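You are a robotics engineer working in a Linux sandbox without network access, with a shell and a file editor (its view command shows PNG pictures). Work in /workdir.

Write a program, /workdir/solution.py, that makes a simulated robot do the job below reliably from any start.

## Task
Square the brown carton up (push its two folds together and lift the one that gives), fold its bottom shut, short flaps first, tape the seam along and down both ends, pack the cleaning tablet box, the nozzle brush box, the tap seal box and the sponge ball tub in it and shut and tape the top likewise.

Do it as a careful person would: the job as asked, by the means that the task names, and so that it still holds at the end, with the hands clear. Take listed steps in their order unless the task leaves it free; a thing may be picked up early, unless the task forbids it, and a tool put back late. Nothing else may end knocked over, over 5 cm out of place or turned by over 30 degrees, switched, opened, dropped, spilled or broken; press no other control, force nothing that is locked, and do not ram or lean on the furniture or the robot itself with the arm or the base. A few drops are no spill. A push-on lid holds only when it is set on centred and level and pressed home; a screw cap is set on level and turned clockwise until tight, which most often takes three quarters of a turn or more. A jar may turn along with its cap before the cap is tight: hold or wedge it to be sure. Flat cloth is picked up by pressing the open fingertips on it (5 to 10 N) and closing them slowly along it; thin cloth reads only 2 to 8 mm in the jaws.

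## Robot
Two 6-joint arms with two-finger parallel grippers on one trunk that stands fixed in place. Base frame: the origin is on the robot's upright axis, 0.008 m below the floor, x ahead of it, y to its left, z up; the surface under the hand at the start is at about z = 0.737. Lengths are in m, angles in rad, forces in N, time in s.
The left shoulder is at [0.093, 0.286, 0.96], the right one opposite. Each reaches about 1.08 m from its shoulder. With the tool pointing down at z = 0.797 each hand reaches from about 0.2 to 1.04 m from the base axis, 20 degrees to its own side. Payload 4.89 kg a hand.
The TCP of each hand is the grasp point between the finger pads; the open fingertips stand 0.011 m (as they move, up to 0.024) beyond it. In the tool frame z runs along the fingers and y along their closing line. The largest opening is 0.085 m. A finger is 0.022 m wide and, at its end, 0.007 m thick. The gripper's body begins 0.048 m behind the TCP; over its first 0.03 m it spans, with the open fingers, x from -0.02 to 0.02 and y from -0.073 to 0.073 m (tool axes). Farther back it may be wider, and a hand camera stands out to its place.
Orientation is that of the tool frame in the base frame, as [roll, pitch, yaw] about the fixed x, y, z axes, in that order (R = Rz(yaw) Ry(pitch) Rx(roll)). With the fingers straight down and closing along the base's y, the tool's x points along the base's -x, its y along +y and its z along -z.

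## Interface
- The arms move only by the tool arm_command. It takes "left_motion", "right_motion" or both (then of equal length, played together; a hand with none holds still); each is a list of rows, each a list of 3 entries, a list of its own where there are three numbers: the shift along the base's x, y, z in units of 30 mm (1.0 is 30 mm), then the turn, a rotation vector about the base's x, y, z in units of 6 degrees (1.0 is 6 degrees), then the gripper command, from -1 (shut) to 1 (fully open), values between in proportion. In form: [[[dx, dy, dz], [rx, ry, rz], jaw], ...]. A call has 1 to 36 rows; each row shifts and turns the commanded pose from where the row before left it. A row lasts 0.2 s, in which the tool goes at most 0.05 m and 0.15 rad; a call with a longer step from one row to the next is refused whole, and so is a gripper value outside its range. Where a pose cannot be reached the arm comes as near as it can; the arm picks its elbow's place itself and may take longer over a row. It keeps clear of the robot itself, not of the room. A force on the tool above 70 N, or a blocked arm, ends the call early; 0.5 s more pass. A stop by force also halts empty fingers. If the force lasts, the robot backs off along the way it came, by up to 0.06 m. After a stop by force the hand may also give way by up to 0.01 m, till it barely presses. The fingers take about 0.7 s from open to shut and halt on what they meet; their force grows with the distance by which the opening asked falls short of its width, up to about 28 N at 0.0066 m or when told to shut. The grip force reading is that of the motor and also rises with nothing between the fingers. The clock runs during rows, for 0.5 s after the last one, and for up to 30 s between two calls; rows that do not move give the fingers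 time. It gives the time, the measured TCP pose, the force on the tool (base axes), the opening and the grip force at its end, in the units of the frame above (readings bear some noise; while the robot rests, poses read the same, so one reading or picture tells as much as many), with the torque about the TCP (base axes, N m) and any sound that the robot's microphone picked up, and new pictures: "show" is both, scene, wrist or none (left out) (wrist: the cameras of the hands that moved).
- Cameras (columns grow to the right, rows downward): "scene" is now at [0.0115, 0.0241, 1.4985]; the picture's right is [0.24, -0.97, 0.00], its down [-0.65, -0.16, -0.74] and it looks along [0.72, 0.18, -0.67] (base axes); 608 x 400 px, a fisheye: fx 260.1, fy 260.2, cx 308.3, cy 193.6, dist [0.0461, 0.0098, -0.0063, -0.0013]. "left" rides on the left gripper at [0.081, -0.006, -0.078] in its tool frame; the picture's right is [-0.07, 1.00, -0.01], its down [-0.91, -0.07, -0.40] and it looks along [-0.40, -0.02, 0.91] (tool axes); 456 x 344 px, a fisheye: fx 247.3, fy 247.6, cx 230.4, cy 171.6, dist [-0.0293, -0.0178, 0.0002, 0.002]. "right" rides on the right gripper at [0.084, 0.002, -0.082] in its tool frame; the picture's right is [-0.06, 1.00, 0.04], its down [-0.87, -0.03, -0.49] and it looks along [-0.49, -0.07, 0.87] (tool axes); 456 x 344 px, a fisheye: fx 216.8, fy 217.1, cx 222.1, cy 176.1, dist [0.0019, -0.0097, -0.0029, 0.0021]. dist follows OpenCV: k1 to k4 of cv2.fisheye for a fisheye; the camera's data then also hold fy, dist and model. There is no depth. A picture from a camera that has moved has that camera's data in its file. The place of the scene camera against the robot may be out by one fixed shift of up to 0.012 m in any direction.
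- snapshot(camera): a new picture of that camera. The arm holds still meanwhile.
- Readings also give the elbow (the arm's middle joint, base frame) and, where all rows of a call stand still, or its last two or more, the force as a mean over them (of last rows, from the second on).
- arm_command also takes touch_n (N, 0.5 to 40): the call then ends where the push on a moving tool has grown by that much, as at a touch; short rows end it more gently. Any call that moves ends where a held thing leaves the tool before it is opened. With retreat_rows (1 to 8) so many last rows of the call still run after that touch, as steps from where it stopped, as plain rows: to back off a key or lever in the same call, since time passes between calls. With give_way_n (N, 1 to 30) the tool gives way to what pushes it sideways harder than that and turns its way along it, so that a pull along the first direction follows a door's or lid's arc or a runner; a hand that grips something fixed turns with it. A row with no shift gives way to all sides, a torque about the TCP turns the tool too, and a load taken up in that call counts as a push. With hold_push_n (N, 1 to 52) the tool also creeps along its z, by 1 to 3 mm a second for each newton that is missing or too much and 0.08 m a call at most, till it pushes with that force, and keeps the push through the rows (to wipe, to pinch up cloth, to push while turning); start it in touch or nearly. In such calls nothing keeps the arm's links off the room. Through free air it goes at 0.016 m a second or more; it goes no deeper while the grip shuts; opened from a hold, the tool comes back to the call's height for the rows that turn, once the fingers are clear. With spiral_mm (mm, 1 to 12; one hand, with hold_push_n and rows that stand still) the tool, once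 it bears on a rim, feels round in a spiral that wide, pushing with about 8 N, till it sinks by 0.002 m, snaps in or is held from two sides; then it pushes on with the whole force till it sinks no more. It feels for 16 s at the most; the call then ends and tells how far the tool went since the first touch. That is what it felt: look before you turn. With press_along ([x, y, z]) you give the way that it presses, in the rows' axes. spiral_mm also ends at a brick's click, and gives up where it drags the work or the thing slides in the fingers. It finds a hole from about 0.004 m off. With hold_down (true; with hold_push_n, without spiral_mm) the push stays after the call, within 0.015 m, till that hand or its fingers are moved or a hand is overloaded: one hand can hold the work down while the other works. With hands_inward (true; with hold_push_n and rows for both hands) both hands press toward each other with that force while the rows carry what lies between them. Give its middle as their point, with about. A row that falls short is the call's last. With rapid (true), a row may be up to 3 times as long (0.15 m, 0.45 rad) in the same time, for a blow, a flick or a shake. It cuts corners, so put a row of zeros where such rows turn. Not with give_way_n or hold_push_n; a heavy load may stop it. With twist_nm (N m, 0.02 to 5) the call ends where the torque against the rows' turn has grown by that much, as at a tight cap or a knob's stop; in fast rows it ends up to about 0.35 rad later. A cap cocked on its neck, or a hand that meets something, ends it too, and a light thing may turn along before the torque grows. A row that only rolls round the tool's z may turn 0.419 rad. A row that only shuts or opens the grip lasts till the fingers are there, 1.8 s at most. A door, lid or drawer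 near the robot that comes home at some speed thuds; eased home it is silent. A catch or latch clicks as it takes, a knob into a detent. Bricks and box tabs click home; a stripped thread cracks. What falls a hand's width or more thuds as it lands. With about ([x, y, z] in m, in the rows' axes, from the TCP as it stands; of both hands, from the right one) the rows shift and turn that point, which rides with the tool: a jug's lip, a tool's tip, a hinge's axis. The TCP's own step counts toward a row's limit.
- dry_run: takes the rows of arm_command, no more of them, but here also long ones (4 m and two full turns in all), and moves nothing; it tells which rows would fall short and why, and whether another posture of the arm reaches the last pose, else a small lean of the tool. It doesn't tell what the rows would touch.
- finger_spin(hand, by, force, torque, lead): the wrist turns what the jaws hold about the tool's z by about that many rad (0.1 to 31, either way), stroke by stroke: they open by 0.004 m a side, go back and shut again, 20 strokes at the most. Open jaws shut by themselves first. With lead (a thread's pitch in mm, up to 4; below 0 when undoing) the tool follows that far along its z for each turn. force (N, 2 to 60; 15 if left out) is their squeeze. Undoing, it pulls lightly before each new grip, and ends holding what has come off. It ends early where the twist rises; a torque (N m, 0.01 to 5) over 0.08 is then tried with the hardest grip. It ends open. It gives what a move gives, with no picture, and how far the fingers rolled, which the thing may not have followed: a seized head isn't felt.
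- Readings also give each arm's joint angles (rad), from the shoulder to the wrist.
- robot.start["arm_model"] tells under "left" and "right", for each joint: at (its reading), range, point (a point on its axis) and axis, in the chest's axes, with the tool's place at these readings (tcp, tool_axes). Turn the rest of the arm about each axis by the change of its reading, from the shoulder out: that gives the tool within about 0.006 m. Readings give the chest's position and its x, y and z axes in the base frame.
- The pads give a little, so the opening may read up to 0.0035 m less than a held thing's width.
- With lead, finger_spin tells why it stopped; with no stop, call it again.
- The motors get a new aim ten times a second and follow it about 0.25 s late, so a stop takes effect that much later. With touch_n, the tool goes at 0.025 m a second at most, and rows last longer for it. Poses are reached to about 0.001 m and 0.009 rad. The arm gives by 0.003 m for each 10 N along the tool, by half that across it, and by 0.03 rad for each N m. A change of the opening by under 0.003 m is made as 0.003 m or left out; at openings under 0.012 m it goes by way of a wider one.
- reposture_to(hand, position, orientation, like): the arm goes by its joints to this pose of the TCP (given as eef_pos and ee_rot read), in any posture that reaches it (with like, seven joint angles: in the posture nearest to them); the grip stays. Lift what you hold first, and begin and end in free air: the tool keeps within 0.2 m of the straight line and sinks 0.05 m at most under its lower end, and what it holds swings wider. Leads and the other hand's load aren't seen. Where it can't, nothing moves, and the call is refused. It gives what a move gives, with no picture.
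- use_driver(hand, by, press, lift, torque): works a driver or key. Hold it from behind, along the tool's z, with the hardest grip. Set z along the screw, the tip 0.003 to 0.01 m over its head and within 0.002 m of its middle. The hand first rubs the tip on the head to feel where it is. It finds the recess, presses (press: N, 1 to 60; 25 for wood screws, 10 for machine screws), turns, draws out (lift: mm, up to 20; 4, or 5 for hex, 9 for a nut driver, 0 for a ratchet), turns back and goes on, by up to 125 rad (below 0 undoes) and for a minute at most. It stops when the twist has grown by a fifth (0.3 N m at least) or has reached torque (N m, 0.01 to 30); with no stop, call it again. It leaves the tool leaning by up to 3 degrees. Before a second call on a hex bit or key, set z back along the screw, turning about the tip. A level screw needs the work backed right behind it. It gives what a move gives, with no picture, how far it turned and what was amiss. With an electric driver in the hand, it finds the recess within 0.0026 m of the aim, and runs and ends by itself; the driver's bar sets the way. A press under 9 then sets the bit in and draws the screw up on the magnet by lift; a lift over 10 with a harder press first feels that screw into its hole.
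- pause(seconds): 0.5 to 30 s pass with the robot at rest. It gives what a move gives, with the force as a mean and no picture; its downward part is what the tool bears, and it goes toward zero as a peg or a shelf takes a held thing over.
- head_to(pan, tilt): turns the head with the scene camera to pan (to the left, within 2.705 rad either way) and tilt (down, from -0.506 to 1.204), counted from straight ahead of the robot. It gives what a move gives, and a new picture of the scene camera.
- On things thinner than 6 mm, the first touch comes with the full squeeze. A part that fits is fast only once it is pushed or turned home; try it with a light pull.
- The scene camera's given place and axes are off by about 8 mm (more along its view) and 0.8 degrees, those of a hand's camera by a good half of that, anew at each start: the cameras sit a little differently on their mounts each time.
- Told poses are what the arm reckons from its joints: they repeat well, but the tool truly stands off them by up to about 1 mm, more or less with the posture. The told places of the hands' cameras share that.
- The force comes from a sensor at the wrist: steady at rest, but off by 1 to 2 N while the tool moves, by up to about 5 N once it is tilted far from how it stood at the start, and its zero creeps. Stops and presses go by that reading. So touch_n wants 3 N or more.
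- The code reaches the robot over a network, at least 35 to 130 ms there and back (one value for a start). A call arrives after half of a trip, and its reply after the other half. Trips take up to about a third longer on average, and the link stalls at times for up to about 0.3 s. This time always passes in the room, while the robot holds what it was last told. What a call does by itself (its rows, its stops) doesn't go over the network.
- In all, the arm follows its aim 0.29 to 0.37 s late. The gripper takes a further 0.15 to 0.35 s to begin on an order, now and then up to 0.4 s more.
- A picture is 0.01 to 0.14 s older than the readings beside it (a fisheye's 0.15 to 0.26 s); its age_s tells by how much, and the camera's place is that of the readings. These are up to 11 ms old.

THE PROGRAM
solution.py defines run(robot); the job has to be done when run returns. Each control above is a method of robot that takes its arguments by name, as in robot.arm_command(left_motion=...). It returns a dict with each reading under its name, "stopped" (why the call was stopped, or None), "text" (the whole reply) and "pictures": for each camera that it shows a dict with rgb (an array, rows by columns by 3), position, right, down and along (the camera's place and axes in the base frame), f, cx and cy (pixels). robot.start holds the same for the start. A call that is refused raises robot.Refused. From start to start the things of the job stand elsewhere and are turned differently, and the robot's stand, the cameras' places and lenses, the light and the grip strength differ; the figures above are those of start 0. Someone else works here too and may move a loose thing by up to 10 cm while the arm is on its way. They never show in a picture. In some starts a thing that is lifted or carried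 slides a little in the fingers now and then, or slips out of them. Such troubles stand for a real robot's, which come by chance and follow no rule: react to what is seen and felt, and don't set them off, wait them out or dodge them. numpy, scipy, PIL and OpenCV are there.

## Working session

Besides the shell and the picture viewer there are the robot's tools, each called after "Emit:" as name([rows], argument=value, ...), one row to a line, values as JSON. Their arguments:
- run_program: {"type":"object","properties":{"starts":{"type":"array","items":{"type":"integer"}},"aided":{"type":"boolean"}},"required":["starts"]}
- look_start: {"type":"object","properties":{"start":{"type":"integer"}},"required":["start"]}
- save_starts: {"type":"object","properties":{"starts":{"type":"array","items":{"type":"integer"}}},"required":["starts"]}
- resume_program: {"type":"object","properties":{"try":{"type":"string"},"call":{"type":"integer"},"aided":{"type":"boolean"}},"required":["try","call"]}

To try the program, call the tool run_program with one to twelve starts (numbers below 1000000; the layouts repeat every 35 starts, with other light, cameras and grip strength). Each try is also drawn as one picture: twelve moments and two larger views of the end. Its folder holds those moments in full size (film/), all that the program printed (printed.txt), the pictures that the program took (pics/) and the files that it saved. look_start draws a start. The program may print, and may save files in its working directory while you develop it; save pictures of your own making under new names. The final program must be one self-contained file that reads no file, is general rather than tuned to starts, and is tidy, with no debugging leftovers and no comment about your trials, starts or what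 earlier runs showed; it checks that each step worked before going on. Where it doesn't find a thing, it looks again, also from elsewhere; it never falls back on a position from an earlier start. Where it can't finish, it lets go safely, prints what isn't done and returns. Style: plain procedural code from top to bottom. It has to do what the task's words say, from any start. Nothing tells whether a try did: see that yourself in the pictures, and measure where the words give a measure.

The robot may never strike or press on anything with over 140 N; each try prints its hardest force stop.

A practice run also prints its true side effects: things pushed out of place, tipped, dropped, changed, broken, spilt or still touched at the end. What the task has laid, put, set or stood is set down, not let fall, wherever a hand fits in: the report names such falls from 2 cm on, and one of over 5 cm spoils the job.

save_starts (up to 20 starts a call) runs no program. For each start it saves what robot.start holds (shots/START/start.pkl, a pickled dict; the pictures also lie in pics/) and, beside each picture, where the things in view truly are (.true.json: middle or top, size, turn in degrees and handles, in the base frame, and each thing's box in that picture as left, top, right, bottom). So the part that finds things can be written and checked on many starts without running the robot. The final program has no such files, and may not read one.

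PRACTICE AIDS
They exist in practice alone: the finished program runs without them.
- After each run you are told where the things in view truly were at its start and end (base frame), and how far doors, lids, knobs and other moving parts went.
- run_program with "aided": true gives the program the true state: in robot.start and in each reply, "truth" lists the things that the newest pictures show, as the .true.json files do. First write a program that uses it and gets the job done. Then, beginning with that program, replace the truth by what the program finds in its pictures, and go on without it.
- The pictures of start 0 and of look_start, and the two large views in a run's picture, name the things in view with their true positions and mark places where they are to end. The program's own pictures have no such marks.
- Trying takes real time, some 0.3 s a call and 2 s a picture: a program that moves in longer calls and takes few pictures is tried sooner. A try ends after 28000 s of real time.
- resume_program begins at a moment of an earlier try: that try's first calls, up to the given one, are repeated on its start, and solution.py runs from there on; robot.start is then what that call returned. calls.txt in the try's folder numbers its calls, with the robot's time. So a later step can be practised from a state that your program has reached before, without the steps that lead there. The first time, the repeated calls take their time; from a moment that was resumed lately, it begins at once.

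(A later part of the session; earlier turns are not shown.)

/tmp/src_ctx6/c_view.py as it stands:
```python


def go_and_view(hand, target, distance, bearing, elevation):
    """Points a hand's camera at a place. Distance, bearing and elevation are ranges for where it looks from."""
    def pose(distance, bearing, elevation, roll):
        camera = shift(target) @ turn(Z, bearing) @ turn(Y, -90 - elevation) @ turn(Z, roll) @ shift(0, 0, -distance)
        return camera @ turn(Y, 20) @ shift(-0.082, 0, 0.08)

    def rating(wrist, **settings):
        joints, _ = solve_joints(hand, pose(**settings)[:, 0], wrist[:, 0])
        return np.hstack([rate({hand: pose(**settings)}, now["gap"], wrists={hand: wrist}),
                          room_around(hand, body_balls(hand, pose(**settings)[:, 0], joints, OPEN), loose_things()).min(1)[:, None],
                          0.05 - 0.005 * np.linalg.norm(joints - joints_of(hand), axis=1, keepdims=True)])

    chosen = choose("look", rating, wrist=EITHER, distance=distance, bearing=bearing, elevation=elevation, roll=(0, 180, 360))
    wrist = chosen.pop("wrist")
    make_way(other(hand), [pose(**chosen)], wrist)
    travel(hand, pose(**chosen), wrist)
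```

```bash
cd /workdir && cat src/c_track.py src/c_view.py
```

```text
# ---------------------------------------------------------------- seeing the things

BORNE_OUT = 0.5
# Red over green and green over blue, as logarithms and against the table top.
COLOURS = {"grey": (0.02, 0.01), "olive": (-0.02, 0.27), "brown": (0.16, 0.22), "orange": (0.42, 0.45), "yellow": (0.1, 0.58),
           "red": (0.6, 0.03), "blue": (-0.25, -0.4), "green": (-0.45, 0.27)}
PAINTS = {"carton": ("brown", "orange"), "gun": ("orange", "red"),
          SEALS: ("red",), TABLETS: ("blue",), TUB: ("yellow",), BRUSHES: ("green",)}
CELL = 0.005
TABLE_GRID = np.stack(np.meshgrid(np.arange(-0.12, 0.7, CELL), np.arange(-0.05, TABLE_WIDTH, CELL), [0.0]), -1)[:, :, 0]


def room_model(table):
    return blocks(table, [(0, 0, -0.002), PARTITION_LOW], [(TABLE_DEPTH, TABLE_WIDTH, 0), PARTITION_HIGH])


def scenery_for(name):
    """The blocks of the room and of all things but this one."""
    poses = {thing: place_of(thing) for thing in now["things"]}
    if now["held"]:
        poses[now["held"]["name"]] = measured(now["held"]["hand"]) @ now["load"][now["held"]["hand"]][0]
    return np.concatenate([room_model(now["table"])]
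                          + [pose @ model_of(thing, now["shapes"][thing]) for thing, pose in poses.items() if thing != name])


def slid(pose, values):
    """A pose shifted over the table, along and across its x axis, by two values and turned on the spot by a third."""
    level = frame(pose[:3, 3], Z, pose[:3, 0])
    return level @ shift(*values[:2], 0) @ turn(Z, values[2]) @ inverse(level) @ pose


def nudge(values):
    return stepped(np.eye(4), values[:3], values[3:6])


def varied(name, pose, shape, values):
    """A thing that rests on the table, slid by three values and changed in shape by the others: its pose, shape and model."""
    pose = slid(pose, values)
    shape = shape * (1 + values[[3, 3, -1]]) if name in GOODS else shape + values[3:]
    model = model_of(name, shape)
    pose[2, 3] += now["table"][2, 3] - (pose[2, 3] - GUN_HEIGHT if name == "gun" else corners(pose @ model)[..., 2].min())
    return pose, shape, pose @ model


def track(name, pictures, guesses, needed=BORNE_OUT):
    """Fits a thing from each guess at its pose and shape, and notes the best fit. Returns whether the pictures bear it out."""
    def fit_from(pose, shape):
        spreads = np.r_[0.012, 0.012, 0 if name == TUB else 6, [0.04] * (1 + (name == TUB)) if name in GOODS else 0 * shape]
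        if name == "carton":
            spreads[3] = 5 * (shape[0] > 10)
            spreads[3 + flaps(np.sign(pose[2, 1]), False)[0]:][:4] = 5 * (abs(pose[2, 1]) > 0.5)
        values, support = fit(pictures, lambda v, picture: into_camera(picture) @ varied(name, pose, shape, v)[2], spreads, scenery)
        values[3:] *= support[3:] > 0.6 * BORNE_OUT
        as_expected = (pose * expected)[:3, :3].sum() / 4 + (shape == now["shapes"][name]).all()
        return support[spreads > 0].mean() + 0.02 * as_expected, support[:2].min(), *varied(name, pose, shape, values)[:2]

    scenery = scenery_for(name)
    expected = place_of(name) if name in now["things"] else np.eye(4)
    _, support, pose, shape = max((fit_from(*guess) for guess in guesses), key=lambda found: found[0])
    now["support"] = support
    seen = support > needed * (0.7 if lies_near(pose, expected, 0.006, 2) else 1)
    if seen:
        now["shapes"][name] = shape
        note(name, pose)
    return seen


def colour_map(name, pictures, heights):
    """For each cell of the table, how much of the space above it the pictures show in a thing's colours."""
    shown, seen = 0.0, 1.0
    for picture in pictures:
        top, *layers = [apply(into_camera(picture) @ now["table"], TABLE_GRID + height * Z) for height in (0, *heights)]
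        tones = sample(picture, picture["tones"], top)[0][in_sight(picture, top) & (TABLE_GRID >= 0).all(-1)]
        if len(tones) < 1000:
            continue
        hues = -np.diff(picture["tones"] - np.median(tones[tones.sum(1) >= np.median(tones.sum(1))], 0))
        nearest = np.argmin([np.linalg.norm(hues - hue, axis=-1) for hue in COLOURS.values()], 0)
        painted = np.isin(list(COLOURS), PAINTS[name])[nearest].astype(np.float32)
        for pixels, inside in zip(*project(picture, corners(into_camera(picture) @ scenery_for(name)[2:]))):
            if inside.any():
                cv2.fillConvexPoly(painted, cv2.convexHull(np.rint(pixels).astype(np.int32)), 0)
        for layer in layers:
            visible = in_sight(picture, layer)
            shown, seen = shown + visible * (sample(picture, painted, layer)[0] - 0.2), seen + visible
    return shown / seen


def locate(name, pictures, rest, shape):
    """Guesses at where a thing that rests in this way is: where its footprint best covers its colours, for a few headings."""
    points = corners(rest @ model_of(name, shape))
    evidence = colour_map(name, pictures, np.ptp(points[..., 2]) * vec(0.2, 0.5, 0.8))
    reach, found = round(np.linalg.norm(points, axis=-1).max() / CELL) + 5, []
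    for yaw in range(0, 360, 6):
        footprint = np.zeros((2 * reach + 1,) * 2)
        for block in apply(turn(Z, yaw), points)[..., :2]:
            cv2.fillConvexPoly(footprint, cv2.convexHull(np.rint(block / CELL + reach).astype(np.int32)), 1)
        rim = cv2.dilate(footprint, np.ones((9, 9))) - footprint
        cover = cv2.filter2D(evidence, -1, footprint / footprint.sum() - 0.5 * rim / rim.sum(), borderType=cv2.BORDER_REPLICATE)
        found.append((cover.max(), *TABLE_GRID.reshape(-1, 3)[cover.argmax(), :2], yaw))
    guesses = []
    while len(guesses) < 4:
        _, x, y, yaw = max(found)
        guesses.append((on_table(x, y, yaw) @ rest, shape))
        found = [place for place in found if abs(wrap(place[3] - yaw)) > 15]
    return guesses


def find(name, pictures, needed=BORNE_OUT):
    """Looks for a thing all over the table. Returns whether it was found."""
    shape = now["shapes"][name]
    rests = turn(X, [0, 90, -90] if name == "carton" and shape[0] > 10 else [0])
    return track(name, pictures, [guess for rest in rests for guess in locate(name, pictures, rest, shape)], needed)


# ---------------------------------------------------------------- the room and the cameras' mounts

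def likely_poses(pictures, model, origin, xs, ys, yaws):
    """The few poses, out of a grid of them, at which a model's edges best follow edges in the pictures."""
    places = np.stack(np.meshgrid(xs, ys, [0.0]), -1).reshape(-1, 3)
    scores = np.zeros((len(yaws), len(places)))
    for picture in pictures:
        smooth, view = cv2.GaussianBlur(picture["tones"], (0, 0), 2.5), into_camera(picture) @ origin
        for row, yaw in enumerate(yaws):
            seen = view @ shift(places.mean(0)) @ turn(Z, yaw) @ model
            owner, spots, across, _ = outline(seen, seen[:0], 0.02)
            points = (seen[owner] @ spots)[:, :3, 0] + ((places - places.mean(0)) @ view[:3, :3].T)[:, None]
            pixel = np.linalg.norm(points, axis=-1, keepdims=True) / picture["f"]
            here, inside = sample(picture, smooth, points)
            steep, flat = (np.linalg.norm(sample(picture, smooth, points + pixel * way)[0] - here, axis=-1)
                           for way in (across, np.cross(unit(points), across)))
            scores[row] += (inside * np.maximum(steep - 2 * flat, 0) / (steep + 0.015)).sum(1)
    return [origin @ shift(places[scores[row].argmax()]) @ turn(Z, yaws[row]) for row in np.argsort(-scores.max(1))[:5]]


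def fit_table(pictures, guesses):
    """Fits the table and the partition beside it, and notes the best fit. Returns how well the pictures bear it out."""
    def fit_from(guess):
        values, support = fit(pictures, lambda v, picture: into_camera(picture) @ room_model(slid(guess, v)),
                              vec(0.015, 0.015, 1.5), np.zeros((0, 4, 4)))
        return support.mean(), slid(guess, values)

    support, now["table"] = max(map(fit_from, guesses), key=lambda found: found[0])
    return support


def find_table():
    """Turns the head toward the table, till two pictures agree on where it stands."""
    before = np.eye(4)
    for aside in (0.1, -0.15, 0.3, -0.3, 0.6, -0.6, 0):
        pictures = take_pictures("scene")
        guesses = likely_poses(pictures, room_model(np.eye(4)), shift(0, 0, TABLE_HEIGHT),
                               np.arange(0.05, 0.55, 0.02), np.arange(-0.55, 0.15, 0.02), np.arange(-80, 20, 2.5))
        found = fit_table(pictures, guesses) > 0.8 * BORNE_OUT and lies_near(now["table"], before, 0.03, 3)
        before = now["table"]
        sight = apply(now["table"], vec(0.2, TABLE_WIDTH / 2, 0)) - pictures[0]["position"]
        now["robot"].head_to(pan=math.atan2(sight[1], sight[0]) + aside * (not found), tilt=min(math.asin(-unit(sight)[2]), 1.1))
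        if found:
            return
    raise RuntimeError("the table is nowhere to be seen")


def find_leaflet(pictures):
    """The leaflet is as light as the table, so a faint outline has to do."""
    poses = likely_poses(pictures, model_of("leaflet", None), now["table"],
                         np.arange(0.35, 0.68, 0.01), np.arange(0.2, 0.65, 0.01), np.arange(-33, 34, 3))
    track("leaflet", pictures, [(pose, vec()) for pose in poses], BORNE_OUT / 3)


def calibrate(pictures, cameras, height_spread=0.0):
    """Fits how these cameras sit on their mounts, together with the flat carton's place, its way round and its height."""
    def mounts(values):
        return {**now["mounts"], **{camera: nudge(values[6 * k + 4:]) for k, camera in enumerate(cameras)}}

    def carton(values):
        return shift(0, 0, values[3]) @ slid(place_of("carton"), values)

    def as_seen(values, picture):
        return inverse(picture["told"] @ mounts(values)[picture["camera"]]) @ carton(values) @ model

    def fit_from(values):
        for scale, free in ((2, 0), (1, 1), (0.5, 1)):
            spreads = np.r_[scale * vec(0.008, 0.008, 1.5, height_spread), free * mount_spreads]
            change, support = fit(pictures, lambda v, picture: as_seen(values + v, picture), spreads, room_model(now["table"] @ shift(0, 0, -0.03)))
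            values = values + change
        return support[4:].mean(), support[4:].reshape(-1, 6).mean(1).min(), values

    model = model_of("carton", now["shapes"]["carton"])
    mount_spreads = np.repeat([(0.01, 0.011) if camera == "scene" else (0.005, 0.006) for camera in cameras], 3)
    fits = [fit_from(np.r_[0, 0, yaw, 0, 0 * mount_spreads]) for yaw in (0, 180)]
    now["support"] = [np.round(found[:2], 2) for found in fits]
    _, weakest, values = max(fits, key=lambda found: found[0])
    if weakest < BORNE_OUT:
        raise RuntimeError("the pictures do not agree on the carton")
    now["mounts"], now["table"] = mounts(values), shift(0, 0, values[3]) @ now["table"]
    note("carton", carton(values))


# ---------------------------------------------------------------- looking

def go_and_view(hands, target, **ranges):
    """Points the camera of one of these hands at a place. Returns that hand.

    The ranges are for the distance, bearing and elevation that it looks from, and for the way that the hand faces."""
    def pose(distance, bearing, elevation, facing):
        camera = shift(target) @ turn(Z, bearing) @ turn(Y, -90 - elevation) @ turn(Z, bearing - facing) @ shift(0, 0, -distance)
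        return camera @ turn(Y, 20) @ shift(-0.082, 0, 0.08)

    def rating(hand, poses):
        joints, _ = solve_joints(hand, poses[:, 0])
        room = room_around(hand, body_balls(hand, poses[:, 0], joints, OPEN), loose_things()).min(1, keepdims=True)
        return np.hstack([rate({hand: poses}, now["gap"]), room - 0.015,
                          0.05 - 0.005 * np.linalg.norm(joints - joints_of(hand), axis=1, keepdims=True)])

    plans = {hand: search(lambda **settings: rating(hand, pose(**settings)), **ranges) for hand in hands}
    hand = max(hands, key=lambda hand: plans[hand][1])
    chosen, spare = plans[hand]
    if spare < ROOM_NEEDED:
        raise RuntimeError("there is no room to take a look")
    make_way(other(hand), [pose(**chosen)])
    travel(hand, pose(**chosen))
    return hand


def feel_table():
    """Finds the table's height by touching the flat carton on it."""
    height = table_place("carton")[3]

    def route(spin):
        return fingertips_at(shift(apply(place_of("carton"), vec(0.02, 0, height))) @ shift(0, 0, vec(0.06, 0.02, -0.025)), 0, 0, spin)

    now["gap"]["left"] = 0
    with leaving_out("carton"):
        poses = route(**choose("touch the carton", lambda spin: rate({"left": route(spin)[:, :2]}, now["gap"]), spin=(-180, 0, 180)))
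    poses = arrive("carton", {"left": poses})["left"]
    play({"left": poses[:2]}, speed=0.05)
    free = feel("left")
    if not play({"left": poses[2:]}, speed=0.007, touch_n=4):
        raise RuntimeError("the left hand does not meet the carton")
    press("left", -Z, 4, 0.0003, free, 0.006)
    rise = shift(0, 0, measured("left")[2, 3] - fingertip(0) - 2 * height - now["table"][2, 3])
    now["table"] = rise @ now["table"]
    note("carton", rise @ place_of("carton"))
    play({"left": poses[:1]}, speed=0.08)


def survey():
    """Finds the table, the cameras' true places and all the things."""
    find_table()
    now["things"] = {"leaflet": (on_table(0.6, 0.42, 0), [(vec(-0.2, -0.33, 0), vec(0.15, 0.33, 0.27))])}
    if box_distance(standing_balls("right")[0], *furniture()[1]).min() < 0.12:
        play({"right": [shift(now["table"][:3, :3] @ vec(-0.08, 0.08, 0)) @ aim("right")]})
    pictures = clear_view()
    if not find("carton", pictures, 0.6 * BORNE_OUT):
        search_for("carton", BORNE_OUT / 2)
    for hand in HANDS:
        for facing, distance in ((-110, 0.27), (0, 0.42), (110, 0.27)):
            facing = SIDE[hand] * (facing - 90)
            go_and_view([hand], place_of("carton")[:3, 3], distance=distance + vec(-0.05, 0, 0.05), elevation=(55, 65, 85),
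                        bearing=facing + vec(90, 180, 270), facing=facing + vec(-30, 0, 30))
            pictures += take_pictures(hand)
        if hand == "left":
            calibrate(pictures, ("scene", "left"), 0.006)
            fit_table(pictures, [now["table"]])
            feel_table()
    pictures[:1] = clear_view()
    calibrate(pictures, CAMERAS)
    fit_table(pictures, [now["table"]])
    now["doubt"] = 0
    find_leaflet(pictures)
    for name in ("gun", *GOODS):
        if not find(name, pictures):
            search_for(name)
    now["gun's place"] = table_place("gun")[:3]


def clear_view():
    """Takes both hands off the table. Returns a picture of the scene."""
    for hand in HANDS:
        make_way(hand, [aim(other(hand))])
    return take_pictures("scene")


def search_for(name, needed=BORNE_OUT):
    """Looks for a thing with the scene camera and a hand's: where its colours show, and then from all over the table."""
    for spot in (None, (0.2, 0.6), (0.2, 0.25), (0.35, 0.6), (0.35, 0.25)):
        pictures = clear_view()
        evidence = cv2.GaussianBlur(colour_map(name, pictures, [0.015]), (0, 0), 4 if name in GOODS else 10)
        x, y = spot or np.clip(TABLE_GRID.reshape(-1, 3)[evidence.argmax(), :2], (0.05, 0.15), (0.35, 0.7))
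        hand = go_and_view(HANDS, apply(now["table"], vec(x, y, 0)), distance=(0.38 if name == "carton" else 0.25, 0.38, 0.5),
                           elevation=(50, 75, 90), bearing=(0, 180, 360), facing=(-180, 0, 180))
        if find(name, pictures + take_pictures(hand), needed):
            return
    raise RuntimeError(f"the {name} is nowhere to be seen")


def see(name, *shapes):
    """Sees anew where a thing is and what shape it has, which may also be about one of these."""
    near = [hand for hand in HANDS if np.linalg.norm(aim(hand)[:3, 3] - place_of(name)[:3, 3]) < 0.4]
    if not track(name, take_pictures("scene", *near), [(place_of(name), shape) for shape in (now["shapes"][name], *shapes)]):
        if now["held"]:
            raise RuntimeError(f"the {name} has moved")
        search_for(name)


def see_off_table(name, pose, hand):
    """Where a thing is that should be at this pose near a hand, or None if it is not there."""
    model = model_of(name, now["shapes"][name])
    values, support = fit(take_pictures(hand), lambda v, picture: into_camera(picture) @ pose @ nudge(v) @ model,
                          np.repeat([0.005, 0.05], 3), scenery_for(name))
    now["support"] = support[:2].min()
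    return pose @ nudge(values) if support[:2].min() > 0.7 * BORNE_OUT else None
```

```bash
cd /workdir && cat src/d_carry.py src/e_turn.py
```

```text
# ---------------------------------------------------------------- gripping and carrying

STAND_OFF = shift(0, 0, -0.06)
WAY_IN = np.array([STAND_OFF, np.eye(4)])
OVER_FLAPS = 0.21


def look_again(name):
    """Looks at a thing that the hands have come to. Returns the small move from where it was thought to be to where it is."""
    expected, aims = place_of(name), dict(now["aim"])
    see(name)
    if not lies_near(place_of(name), expected, 0.02, 10) or not all(lies_near(aim(hand), aims[hand], 0.01, 5) for hand in HANDS):
        raise RuntimeError(f"the {name} has moved")
    return place_of(name) @ inverse(expected)


def arrive(name, routes):
    """Takes the hands to where their routes for a thing begin. Returns these routes for where the thing then is."""
    if len(routes) == 2:
        travel_both({hand: route[0] for hand, route in routes.items()})
    else:
        (hand, route), = routes.items()
        make_way(other(hand), route)
        travel(hand, route[0])
    moved = look_again(name)
    return {hand: moved @ route for hand, route in routes.items()}


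def balls_for(low, high, radius):
    """A grid of balls that fills a box."""
    steps = [np.linspace(a + radius * 0.7, b - radius * 0.7, math.ceil((b - a) / radius / 2.6) + (b - a < 2.6 * radius))
             for a, b in zip(low, high)]
    middles = np.stack(np.meshgrid(*steps), -1).reshape(-1, 3)
    return np.column_stack([middles, np.full(len(middles), radius)])


def rate_move(side, origin, grip, goal, gap):
    """Rates taking a thing with one hand, the left or the right one by the sign of side, and putting it down."""
    def rate_hand(hand):
        swing = np.linalg.norm(solve_joints(hand, taking[:, 0])[0] - solve_joints(hand, putting[:, 0])[0], axis=1, keepdims=True)
        with leaving_out("carton"):
            at_goal = rate({hand: putting}, {hand: gap})
        return np.hstack([rate({hand: taking}, {hand: gap}), at_goal, 0.05 - 0.005 * swing])

    taking, putting = origin @ grip @ WAY_IN, goal @ grip @ WAY_IN[[0, 1, 1]]
    putting[:, 2, 2, 3] = np.maximum(putting[:, 2, 2, 3], now["table"][2, 3] + OVER_FLAPS + 0.025)
    return np.where(side < 0, *map(rate_hand, HANDS))


def plan_move(name, grip_and_goal, gap, **ranges):
    """The hand, the grip and the goal that leave most room for moving a thing, and that room."""
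    with leaving_out(name):
        chosen, spare = search(lambda side, **settings: rate_move(side, place_of(name), *grip_and_goal(**settings), gap),
                               side=EITHER, **ranges)
    return hand_on(chosen.pop("side")), *grip_and_goal(**chosen), spare


def close_on(name, hand, route, width):
    """Goes round a thing of that width and shuts the jaws; on the goods step by step, and only till they hold."""
    if play({hand: arrive(name, {hand: route})[hand][:2]}, speed=0.07, touch_n=8):
        raise RuntimeError(f"the {hand} hand has met something on its way to the {name}")
    set_gaps(**{hand: width + 0.001 if name in GOODS else 0})
    while squeeze(hand) < 7 and now["gap"][hand] > max(width - 0.01, 0.004):
        set_gaps(**{hand: now["gap"][hand] - 0.003})
    if squeeze(hand) < 7 or abs(opening(hand) - width) > min(0.007, 0.8 * width):
        raise RuntimeError(f"the {hand} hand has missed the {name}")


def take(name, hand, grip, gap, width, balls):
    now["gap"][hand] = gap
    close_on(name, hand, place_of(name) @ grip @ WAY_IN, width)
    origin, _ = now["things"].pop(name)
    now["held"] = dict(name=name, hand=hand, origin=origin, width=opening(hand))
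    now["load"][hand] = inverse(grip), balls
    play({hand: [shift(0, 0, 0.05) @ aim(hand)]}, speed=0.1)


def still_held():
    return opening(now["held"]["hand"]) > 0.5 * now["held"]["width"] and squeeze(now["held"]["hand"]) > 3


def carry(goal):
    hand = now["held"]["hand"]
    travel(hand, goal @ inverse(now["load"][hand][0]), speed=0.2, spin=0.6)
    if not still_held():
        raise RuntimeError(f"the {now['held']['name']} has slipped out of the fingers")


def release(pose):
    """Opens the jaws and notes that what they held is now about there."""
    held, now["held"] = now["held"], None
    now["load"][held["hand"]] = None
    note(held["name"], pose)
    set_gaps(**{held["hand"]: held["width"] + (0.01 if held["name"] in GOODS else 0.027)})


def put(goal, rise=0.05):
    """Carries the held thing to above its goal, lowers it till it stands and leaves it there."""
    hand = now["held"]["hand"]
    pose = goal @ inverse(now["load"][hand][0])
    carry(shift(0, 0, rise) @ goal)
    if not play({hand: [shift(0, 0, 0.008) @ pose]}, speed=0.05, touch_n=9):
        play({hand: [shift(0, 0, -0.001) @ pose]}, speed=0.008, touch_n=7)
    if not lies_near(aim(hand), pose, 0.025, 5):
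        play({hand: [shift(0, 0, rise) @ pose]}, speed=0.05)
        raise RuntimeError(f"something is in the way of the {now['held']['name']}")
    release(goal)
    play({hand: [aim(hand) @ STAND_OFF]}, speed=0.08)


# ---------------------------------------------------------------- sliding

LEANING = dict(lean_x=(-50, 0, 50), lean_y=(-50, 0, 50), spin=(-180, 0, 180))


def sliding(name, x, y, yaw):
    """The poses of a thing on its straight way over the table to a place."""
    first_x, first_y, first_yaw, height = table_place(name)
    share = np.linspace(0, 1, 7)
    return on_table(first_x + (x - first_x) * share, first_y + (y - first_y) * share,
                    first_yaw + wrap(yaw - first_yaw) * share, height)


def fingertips_at(point, lean_x, lean_y, spin, gap=0.0):
    """The hand with its fingertips at a point (a shift), its wrist leaning along x and y and its camera at spin from x."""
    return point @ turn(X, -lean_y) @ turn(Y, lean_x) @ turn(Z, spin) @ DOWN @ shift(0, 0, -fingertip(gap))


def dragging(way, spot, lean_x, lean_y, spin):
    """The shut hand's route down onto a spot on a thing, along with it and up again."""
    pose = fingertips_at(np.eye(4), lean_x, lean_y, spin)
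    corner = (pose[..., :3, :2] @ (np.tanh(10 * pose[..., 2, :2]) * FINGERTIPS)[..., None])[..., 0]
    points = apply(way, spot)[..., [0, *range(7), 6], :] + np.outer([0.06, *[0] * 7, 0.06], Z)
    return shift(points + corner) @ pose


def drag(name, routes, newtons):
    """Presses fingertips on a thing and draws it over the table."""
    now["gap"].update(dict.fromkeys(routes, 0))
    routes = arrive(name, routes)
    free = {hand: feel(hand) for hand in routes}
    play({hand: [route[0], shift(0, 0, 0.004) @ route[1]] for hand, route in routes.items()}, speed=0.05)
    for hand, route in routes.items():
        route[:, 2, 3] += 0.004 - press(hand, -Z, newtons, 0.00035, free[hand], 0.018)
    play({hand: route[2:] for hand, route in routes.items()}, speed=0.05)


def note_slid(name, way):
    note(name, way[-1] @ inverse(way[0]) @ place_of(name))
    see(name)


def room_along(way, balls):
    """How far a sliding thing stays from the others at each moment; at first it may be as close as it lies."""
    room = np.min([box_distance(apply(way, balls[:, :3]), *box) - balls[:, 3] for box in loose_things() + furniture()[1:3]], (0, -1))
    return ROOM_NEEDED + 3 * room + np.maximum(0.03 - 3 * room[..., :1], 0) * np.linspace(1, 0, 7)


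# ---------------------------------------------------------------- squaring

SQUARING = dict(twist=EITHER, camera=EITHER, sway=(0, 0, 30))
BY_FLAP = dict(roll=EITHER, about=EITHER, along=(-0.04, 0, 0.04), slant=(-50, 0, 50))


def lifting_hand(place, angle, push, clear, twist, camera, sway):
    """The open right hand with one finger at the fold that gives and the other one clear above the upper wall."""
    lean, spin = 14, np.interp(angle, [14, 38], [90, 0])
    z = 2 * BOARD + WIDTH * sin(angle) + clear - OPEN * sin(lean) + 0.016 * sin(sway) * cos(spin)
    below = BOARD + WIDTH * sin(angle) - BOARD * cos(angle) - z
    x = (np.interp(angle, [20, 80], [-WIDTH / 2, 0]) + LENGTH / 2 + WIDTH * cos(angle) + BOARD * sin(angle) - push
         + FINGERTIPS[0] * sin(spin) - below * np.minimum(sin(lean) / cos(lean) * cos(spin), cos(angle) / sin(angle)))
    finger = shift(x, -0.015 * sin(spin), z) @ turn(X, -twist * sway) @ turn(Z, twist * spin)
    return place @ fingertips_at(finger @ shift(OPEN / 2 * vec(-cos(lean), 0, sin(lean))), lean, 0, 90 * camera, OPEN)


def stopping_hand(place, angle, push, rise):
    """The left hand with the sides of its fingers against the fold that stays on the table."""
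    lean, up = np.interp(angle, [55, 102], [3, 26]), np.interp(angle, [65, 90], [0, 0.05])
    x = np.interp(angle, [20, 80], [-WIDTH / 2, 0]) - LENGTH / 2 - BOARD * sin(angle) + up * cos(angle) + push
    z = 0.0005 + 2 * FINGERTIPS[0] * sin(np.minimum(lean, 13)) + up * sin(angle) + rise
    return place @ fingertips_at(shift(x, 0, z), -lean, 0, 180, 0.05) @ shift(FINGERTIPS[0], 0, 0)


def squaring_routes(place, **settings):
    """Both hands come down (2 poses), push and lift (5), open the carton (13) and bend it too far (4); the right comes back (6)."""
    opening_up = np.r_[np.linspace(18, 38, 5), np.linspace(46, 102, 8)]
    angle = np.r_[2, 2, 2, 4.3, 4.3, 7, 14, opening_up, 111, 119, 127, 135.5, 128, 118, 106, 96, 88, 85]
    push = np.r_[-10, -10, 4, 4, 14, 13, 6, np.interp(opening_up, [14, 40], [5, 1]), [-2] * 10] / 1000
    clear = np.r_[100, [11.5] * 5, 9, np.interp(opening_up, [14, 45, 92, 102], [9, 4, 2, -3]), [-1] * 4, 0, 0, 1, 4, 10, 60] / 1000
    left = stopping_hand(place, np.r_[angle[:20], 102, 102], np.r_[push[:20], -0.02, -0.07], np.r_[0.09, [0] * 19, 0.01, 0.14])
    return {"left": left, "right": lifting_hand(place, angle, push, clear, **settings)}


def rate_squaring(place, twist, camera, sway, side, **by_flap):
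    """Rates squaring the carton at a place, and taking it from there to stand it up."""
    routes, gaps = squaring_routes(place, twist=twist, camera=camera, sway=sway), {"left": 0.05, "right": OPEN}
    moments = [0, 1, 6, 8, 9, 10, 11, 14, 17, 19]
    standing = flap_grip_and_goal(with_folds(0, 90), BOTTOM, np.ones_like(side), **by_flap)
    return np.hstack([rate({"left": routes["left"][..., moments + [20, 21], :, :], "right": routes["right"][:, moments + [19, 19]]}, gaps),
                      rate({"right": routes["right"][:, [23, 29]]}, gaps),
                      np.maximum(rate_move(side, place @ shift(0, 0, HALF[2]), *standing, 0.04) / 2 + 0.02, ROOM_NEEDED)])


def slide_flat_carton():
    """Draws the flat carton with two fingertips to where both hands have room to square it."""
    x, y, yaw, height = table_place("carton")
    balls = balls_for(*now["things"]["carton"][1][0], 0.012) * vec(1, 1, 0, 0.7)
    balls = balls[(np.abs(balls[:, :2]) > 0.95 * balls[:, :2].max(0)).any(1)][::2]

    def rate_place(x, y, yaw, **settings):
        return np.hstack([rate_squaring(on_table(x, y, yaw), **settings), room_along(sliding("carton", x, y, yaw), balls)])

    def routes(across, **leans):
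        return {hand: dragging(way @ turn(Z, across), vec(0.105 * side, 0, height), *(leans[hand + part] for part in LEANING))
                for hand, side in SIDE.items()}

    with leaving_out("carton"):
        goal, _ = search(rate_place, x=(0.1, x, 0.3), y=(0.3, y, 0.52), yaw=(-112, -90, -68), side=EITHER, **SQUARING, **BY_FLAP)
        way = sliding("carton", goal["x"], goal["y"], goal["yaw"])
        chosen = choose("slide the carton", lambda **settings: rate(routes(**settings), dict.fromkeys(HANDS, 0)),
                        across=(-60, 0, 60), **{hand + part: span for hand in HANDS for part, span in LEANING.items()})
    drag("carton", routes(**chosen), 10)
    note_slid("carton", way)


def square_up():
    """Pushes the two folds together, lifts the one that gives and bends the corners on until they stay square."""
    def plan():
        place = on_table(*table_place("carton")[:3])
        with leaving_out("carton"):
            chosen, spare = search(lambda **settings: rate_squaring(place, **settings), side=EITHER, **SQUARING, **BY_FLAP)
        return squaring_routes(place, **{name: chosen[name] for name in SQUARING}), spare

    if folds(0) > 10:
        see("carton", *[with_folds(0, angle) for angle in (2, 30, 60)])
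    if abs(folds(0) - 90) < 15:
        return
    for wanted in (0.028, 0.018):
        if abs(wrap(table_place("carton")[2] + 90)) > 28 or plan()[1] < wanted:
            slide_flat_carton()
    routes, spare = plan()
    if spare < ROOM_NEEDED:
        raise RuntimeError("there is no room to square the carton")
    now["gap"].update(left=0.05, right=OPEN)
    left, right = arrive("carton", routes).values()
    for first, last, speed in ((0, 2, 0.06), (2, 5, 0.03), (5, 7, 0.015)):
        play({"left": left[first:last], "right": right[first:last]}, speed)
    if play({"left": left[7:12], "right": right[7:12]}, speed=0.06, touch_n=20):
        play({"left": left[[1, 0]], "right": right[[1, 0]]}, speed=0.04)
        raise RuntimeError("the fold does not give")
    play({"left": left[12:20], "right": right[12:20]}, speed=0.06)
    play({"left": left[20:]})
    note_folds(0, 102)
    make_way("left", right[20:24])
    play({"right": right[20:24]}, speed=0.06)
    now["robot"].pause(seconds=12)
    play({"right": right[24:]}, speed=0.06)
    note_folds(0, 92)
    note("carton", on_table(*table_place("carton")[:3], HALF[2]))
    see("carton")
    if abs(folds(0) - 90) > 15:
        raise RuntimeError("the carton does not stay square")


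# ---------------------------------------------------------------- turning the carton

def flap_grip_and_goal(angles, end, second, roll, about, along, slant):
    """A grip on a long flap of one end of a carton with these folds, and its pose at the work place with that end up."""
    hinge = carton_boards(angles)[0][3 + flaps(end, True)][1 * (second > 0)]
    height = (-end * corners(model_of("carton", angles))[..., 1]).max()
    return (hinge @ shift(along, FLAP - 0.006, 0) @ turn(Z, slant) @ frame((0, 0, 0), -Y, X) @ turn(Z, 90 - 90 * roll),
            now["stand"] @ turn(Z, 90 - 90 * about) @ shift(0, 0, height) @ turn(X, 90 * end))


def carry_to_stand(end):
    """Takes the carton by a long flap of one end and stands it at the work place with that end up."""
    balls, ranges = balls_for(*now["things"]["carton"][1][0], 0.025), dict(BY_FLAP, second=EITHER)

    def grip_and_goal(**settings):
        return flap_grip_and_goal(now["shapes"]["carton"], end, **settings)

    def rate_place(x, y, yaw, side, **settings):
        way = sliding("carton", x, y, yaw)
        way = way @ inverse(way[:, :1]) @ place_of("carton")
        return np.hstack([rate_move(side, way[:, -1:], *grip_and_goal(**settings), 0.04), room_along(way, balls)])

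    hand, grip, goal, spare = plan_move("carton", grip_and_goal, 0.04, **ranges)
    if spare < ROOM_NEEDED:
        x, y, yaw, _ = table_place("carton")
        with leaving_out("carton"):
            handy, _ = search(rate_place, x=(0.1, x, 0.3), y=(0.3, y, 0.52), yaw=yaw + vec(-40, 0, 40), side=EITHER, **ranges)
        slide_carton(on_table(handy["x"], handy["y"], handy["yaw"]), 0.02)
        hand, grip, goal, spare = plan_move("carton", grip_and_goal, 0.04, **ranges)
    if spare < ROOM_NEEDED:
        raise RuntimeError("there is no room to stand the carton up")
    make_way(other(hand), [place_of("carton") @ grip @ STAND_OFF, goal @ grip @ STAND_OFF])
    take("carton", hand, grip, 0.04, BOARD, balls)
    put(goal)
    see("carton")


def clamp_and_move(way, tipped):
    """Both hands clamp the carton by its ends and take the line between them along a way, tipping it by these angles."""
    moments = [0, 0, *range(len(way)), -1, -1]
    way, tipped = shift(0, 0, np.r_[0.09, np.zeros(len(way) + 2), 0.1]) @ way[moments], tipped[moments]
    apart = np.r_[0.02, 0.02, [-0.003] * (len(way) - 4), 0.02, 0.02]
    spans = {"_rock": (-60, -tipped[-1] / 3, 30), "_lean": (20, 25, 60), "_camera": EITHER}

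    def routes(**settings):
        poses = {}
        for hand, side in SIDE.items():
            rock, lean, camera = (settings[hand + part] for part in spans)
            point = way @ shift(side * (HALF[0] + apart + FINGERTIPS[0] * cos(lean)), 0, 0)
            poses[hand] = fingertips_at(point, side * lean, rock + np.minimum(tipped, 55), 90 - 90 * side * camera, 0.01)
        return poses

    def rating(**settings):
        return rate(routes(**settings), now["gap"], work=[(way @ turn(X, -tipped) @ clamped, *now["things"]["carton"][1][0])])

    now["gap"].update(left=0.01, right=0.01)
    clamped = inverse(way[1]) @ place_of("carton")
    with leaving_out("carton"):
        chosen = choose("clamp the carton", rating, **{hand + part: span for hand in HANDS for part, span in spans.items()})
    play(arrive("carton", routes(**chosen)), speed=0.05, spin=0.3)
    note("carton", way[-2] @ turn(X, -tipped[-1]) @ clamped)
    see("carton")


def lay_down():
    """Tips the carton off its flaps onto its side; once it is past its balance, the table turns it between the fingers."""
    angles = vec(0, 0, 20, 38, 55, 66, 78, 90)
    z = 0.115 * cos(angles) + HALF[2] * sin(angles) + vec(0, 0.012, 0.012, 0.01, 0, 0, 0, -0.002)
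    y = np.interp(angles, [0, 55, 66, 90], [0, -0.04, -0.018, -0.015])
    clamp_and_move(lid_frame() @ shift(0, y, z - HALF[1] - SHUT), angles)


def slide_carton(goal, tolerance=0.012):
    """Slides the squared carton to a place on the table, unless it is there."""
    def middle():
        return lid_frame() @ shift(0, 0, -SHUT)

    goal = goal @ shift(0, 0, table_place("carton")[3]) @ turn(Z, 180 * (goal[:3, 0] @ middle()[:3, 0] < 0))
    for distance in (tolerance, 2 * tolerance):
        if not lies_near(middle(), goal, distance, 400 * tolerance):
            clamp_and_move(np.array([blend(middle(), goal, share) for share in np.linspace(0, 1, 5)]), np.zeros(5))
    if not lies_near(middle(), goal, 0.025, 8):
        raise RuntimeError("the carton does not stand where it should")


def stand_up(end, tolerance=0.012):
    """Sees to it that the carton stands at the work place with this end up."""
    if place_of("carton")[2, 1] * end < -0.9:
        slide_carton(now["stand"])
        lay_down()
    if place_of("carton")[2, 1] * end < 0.9:
        carry_to_stand(end)
    if place_of("carton")[2, 1] * end < 0.9:
        raise RuntimeError("the carton has fallen over")
    slide_carton(now["stand"], tolerance)
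```

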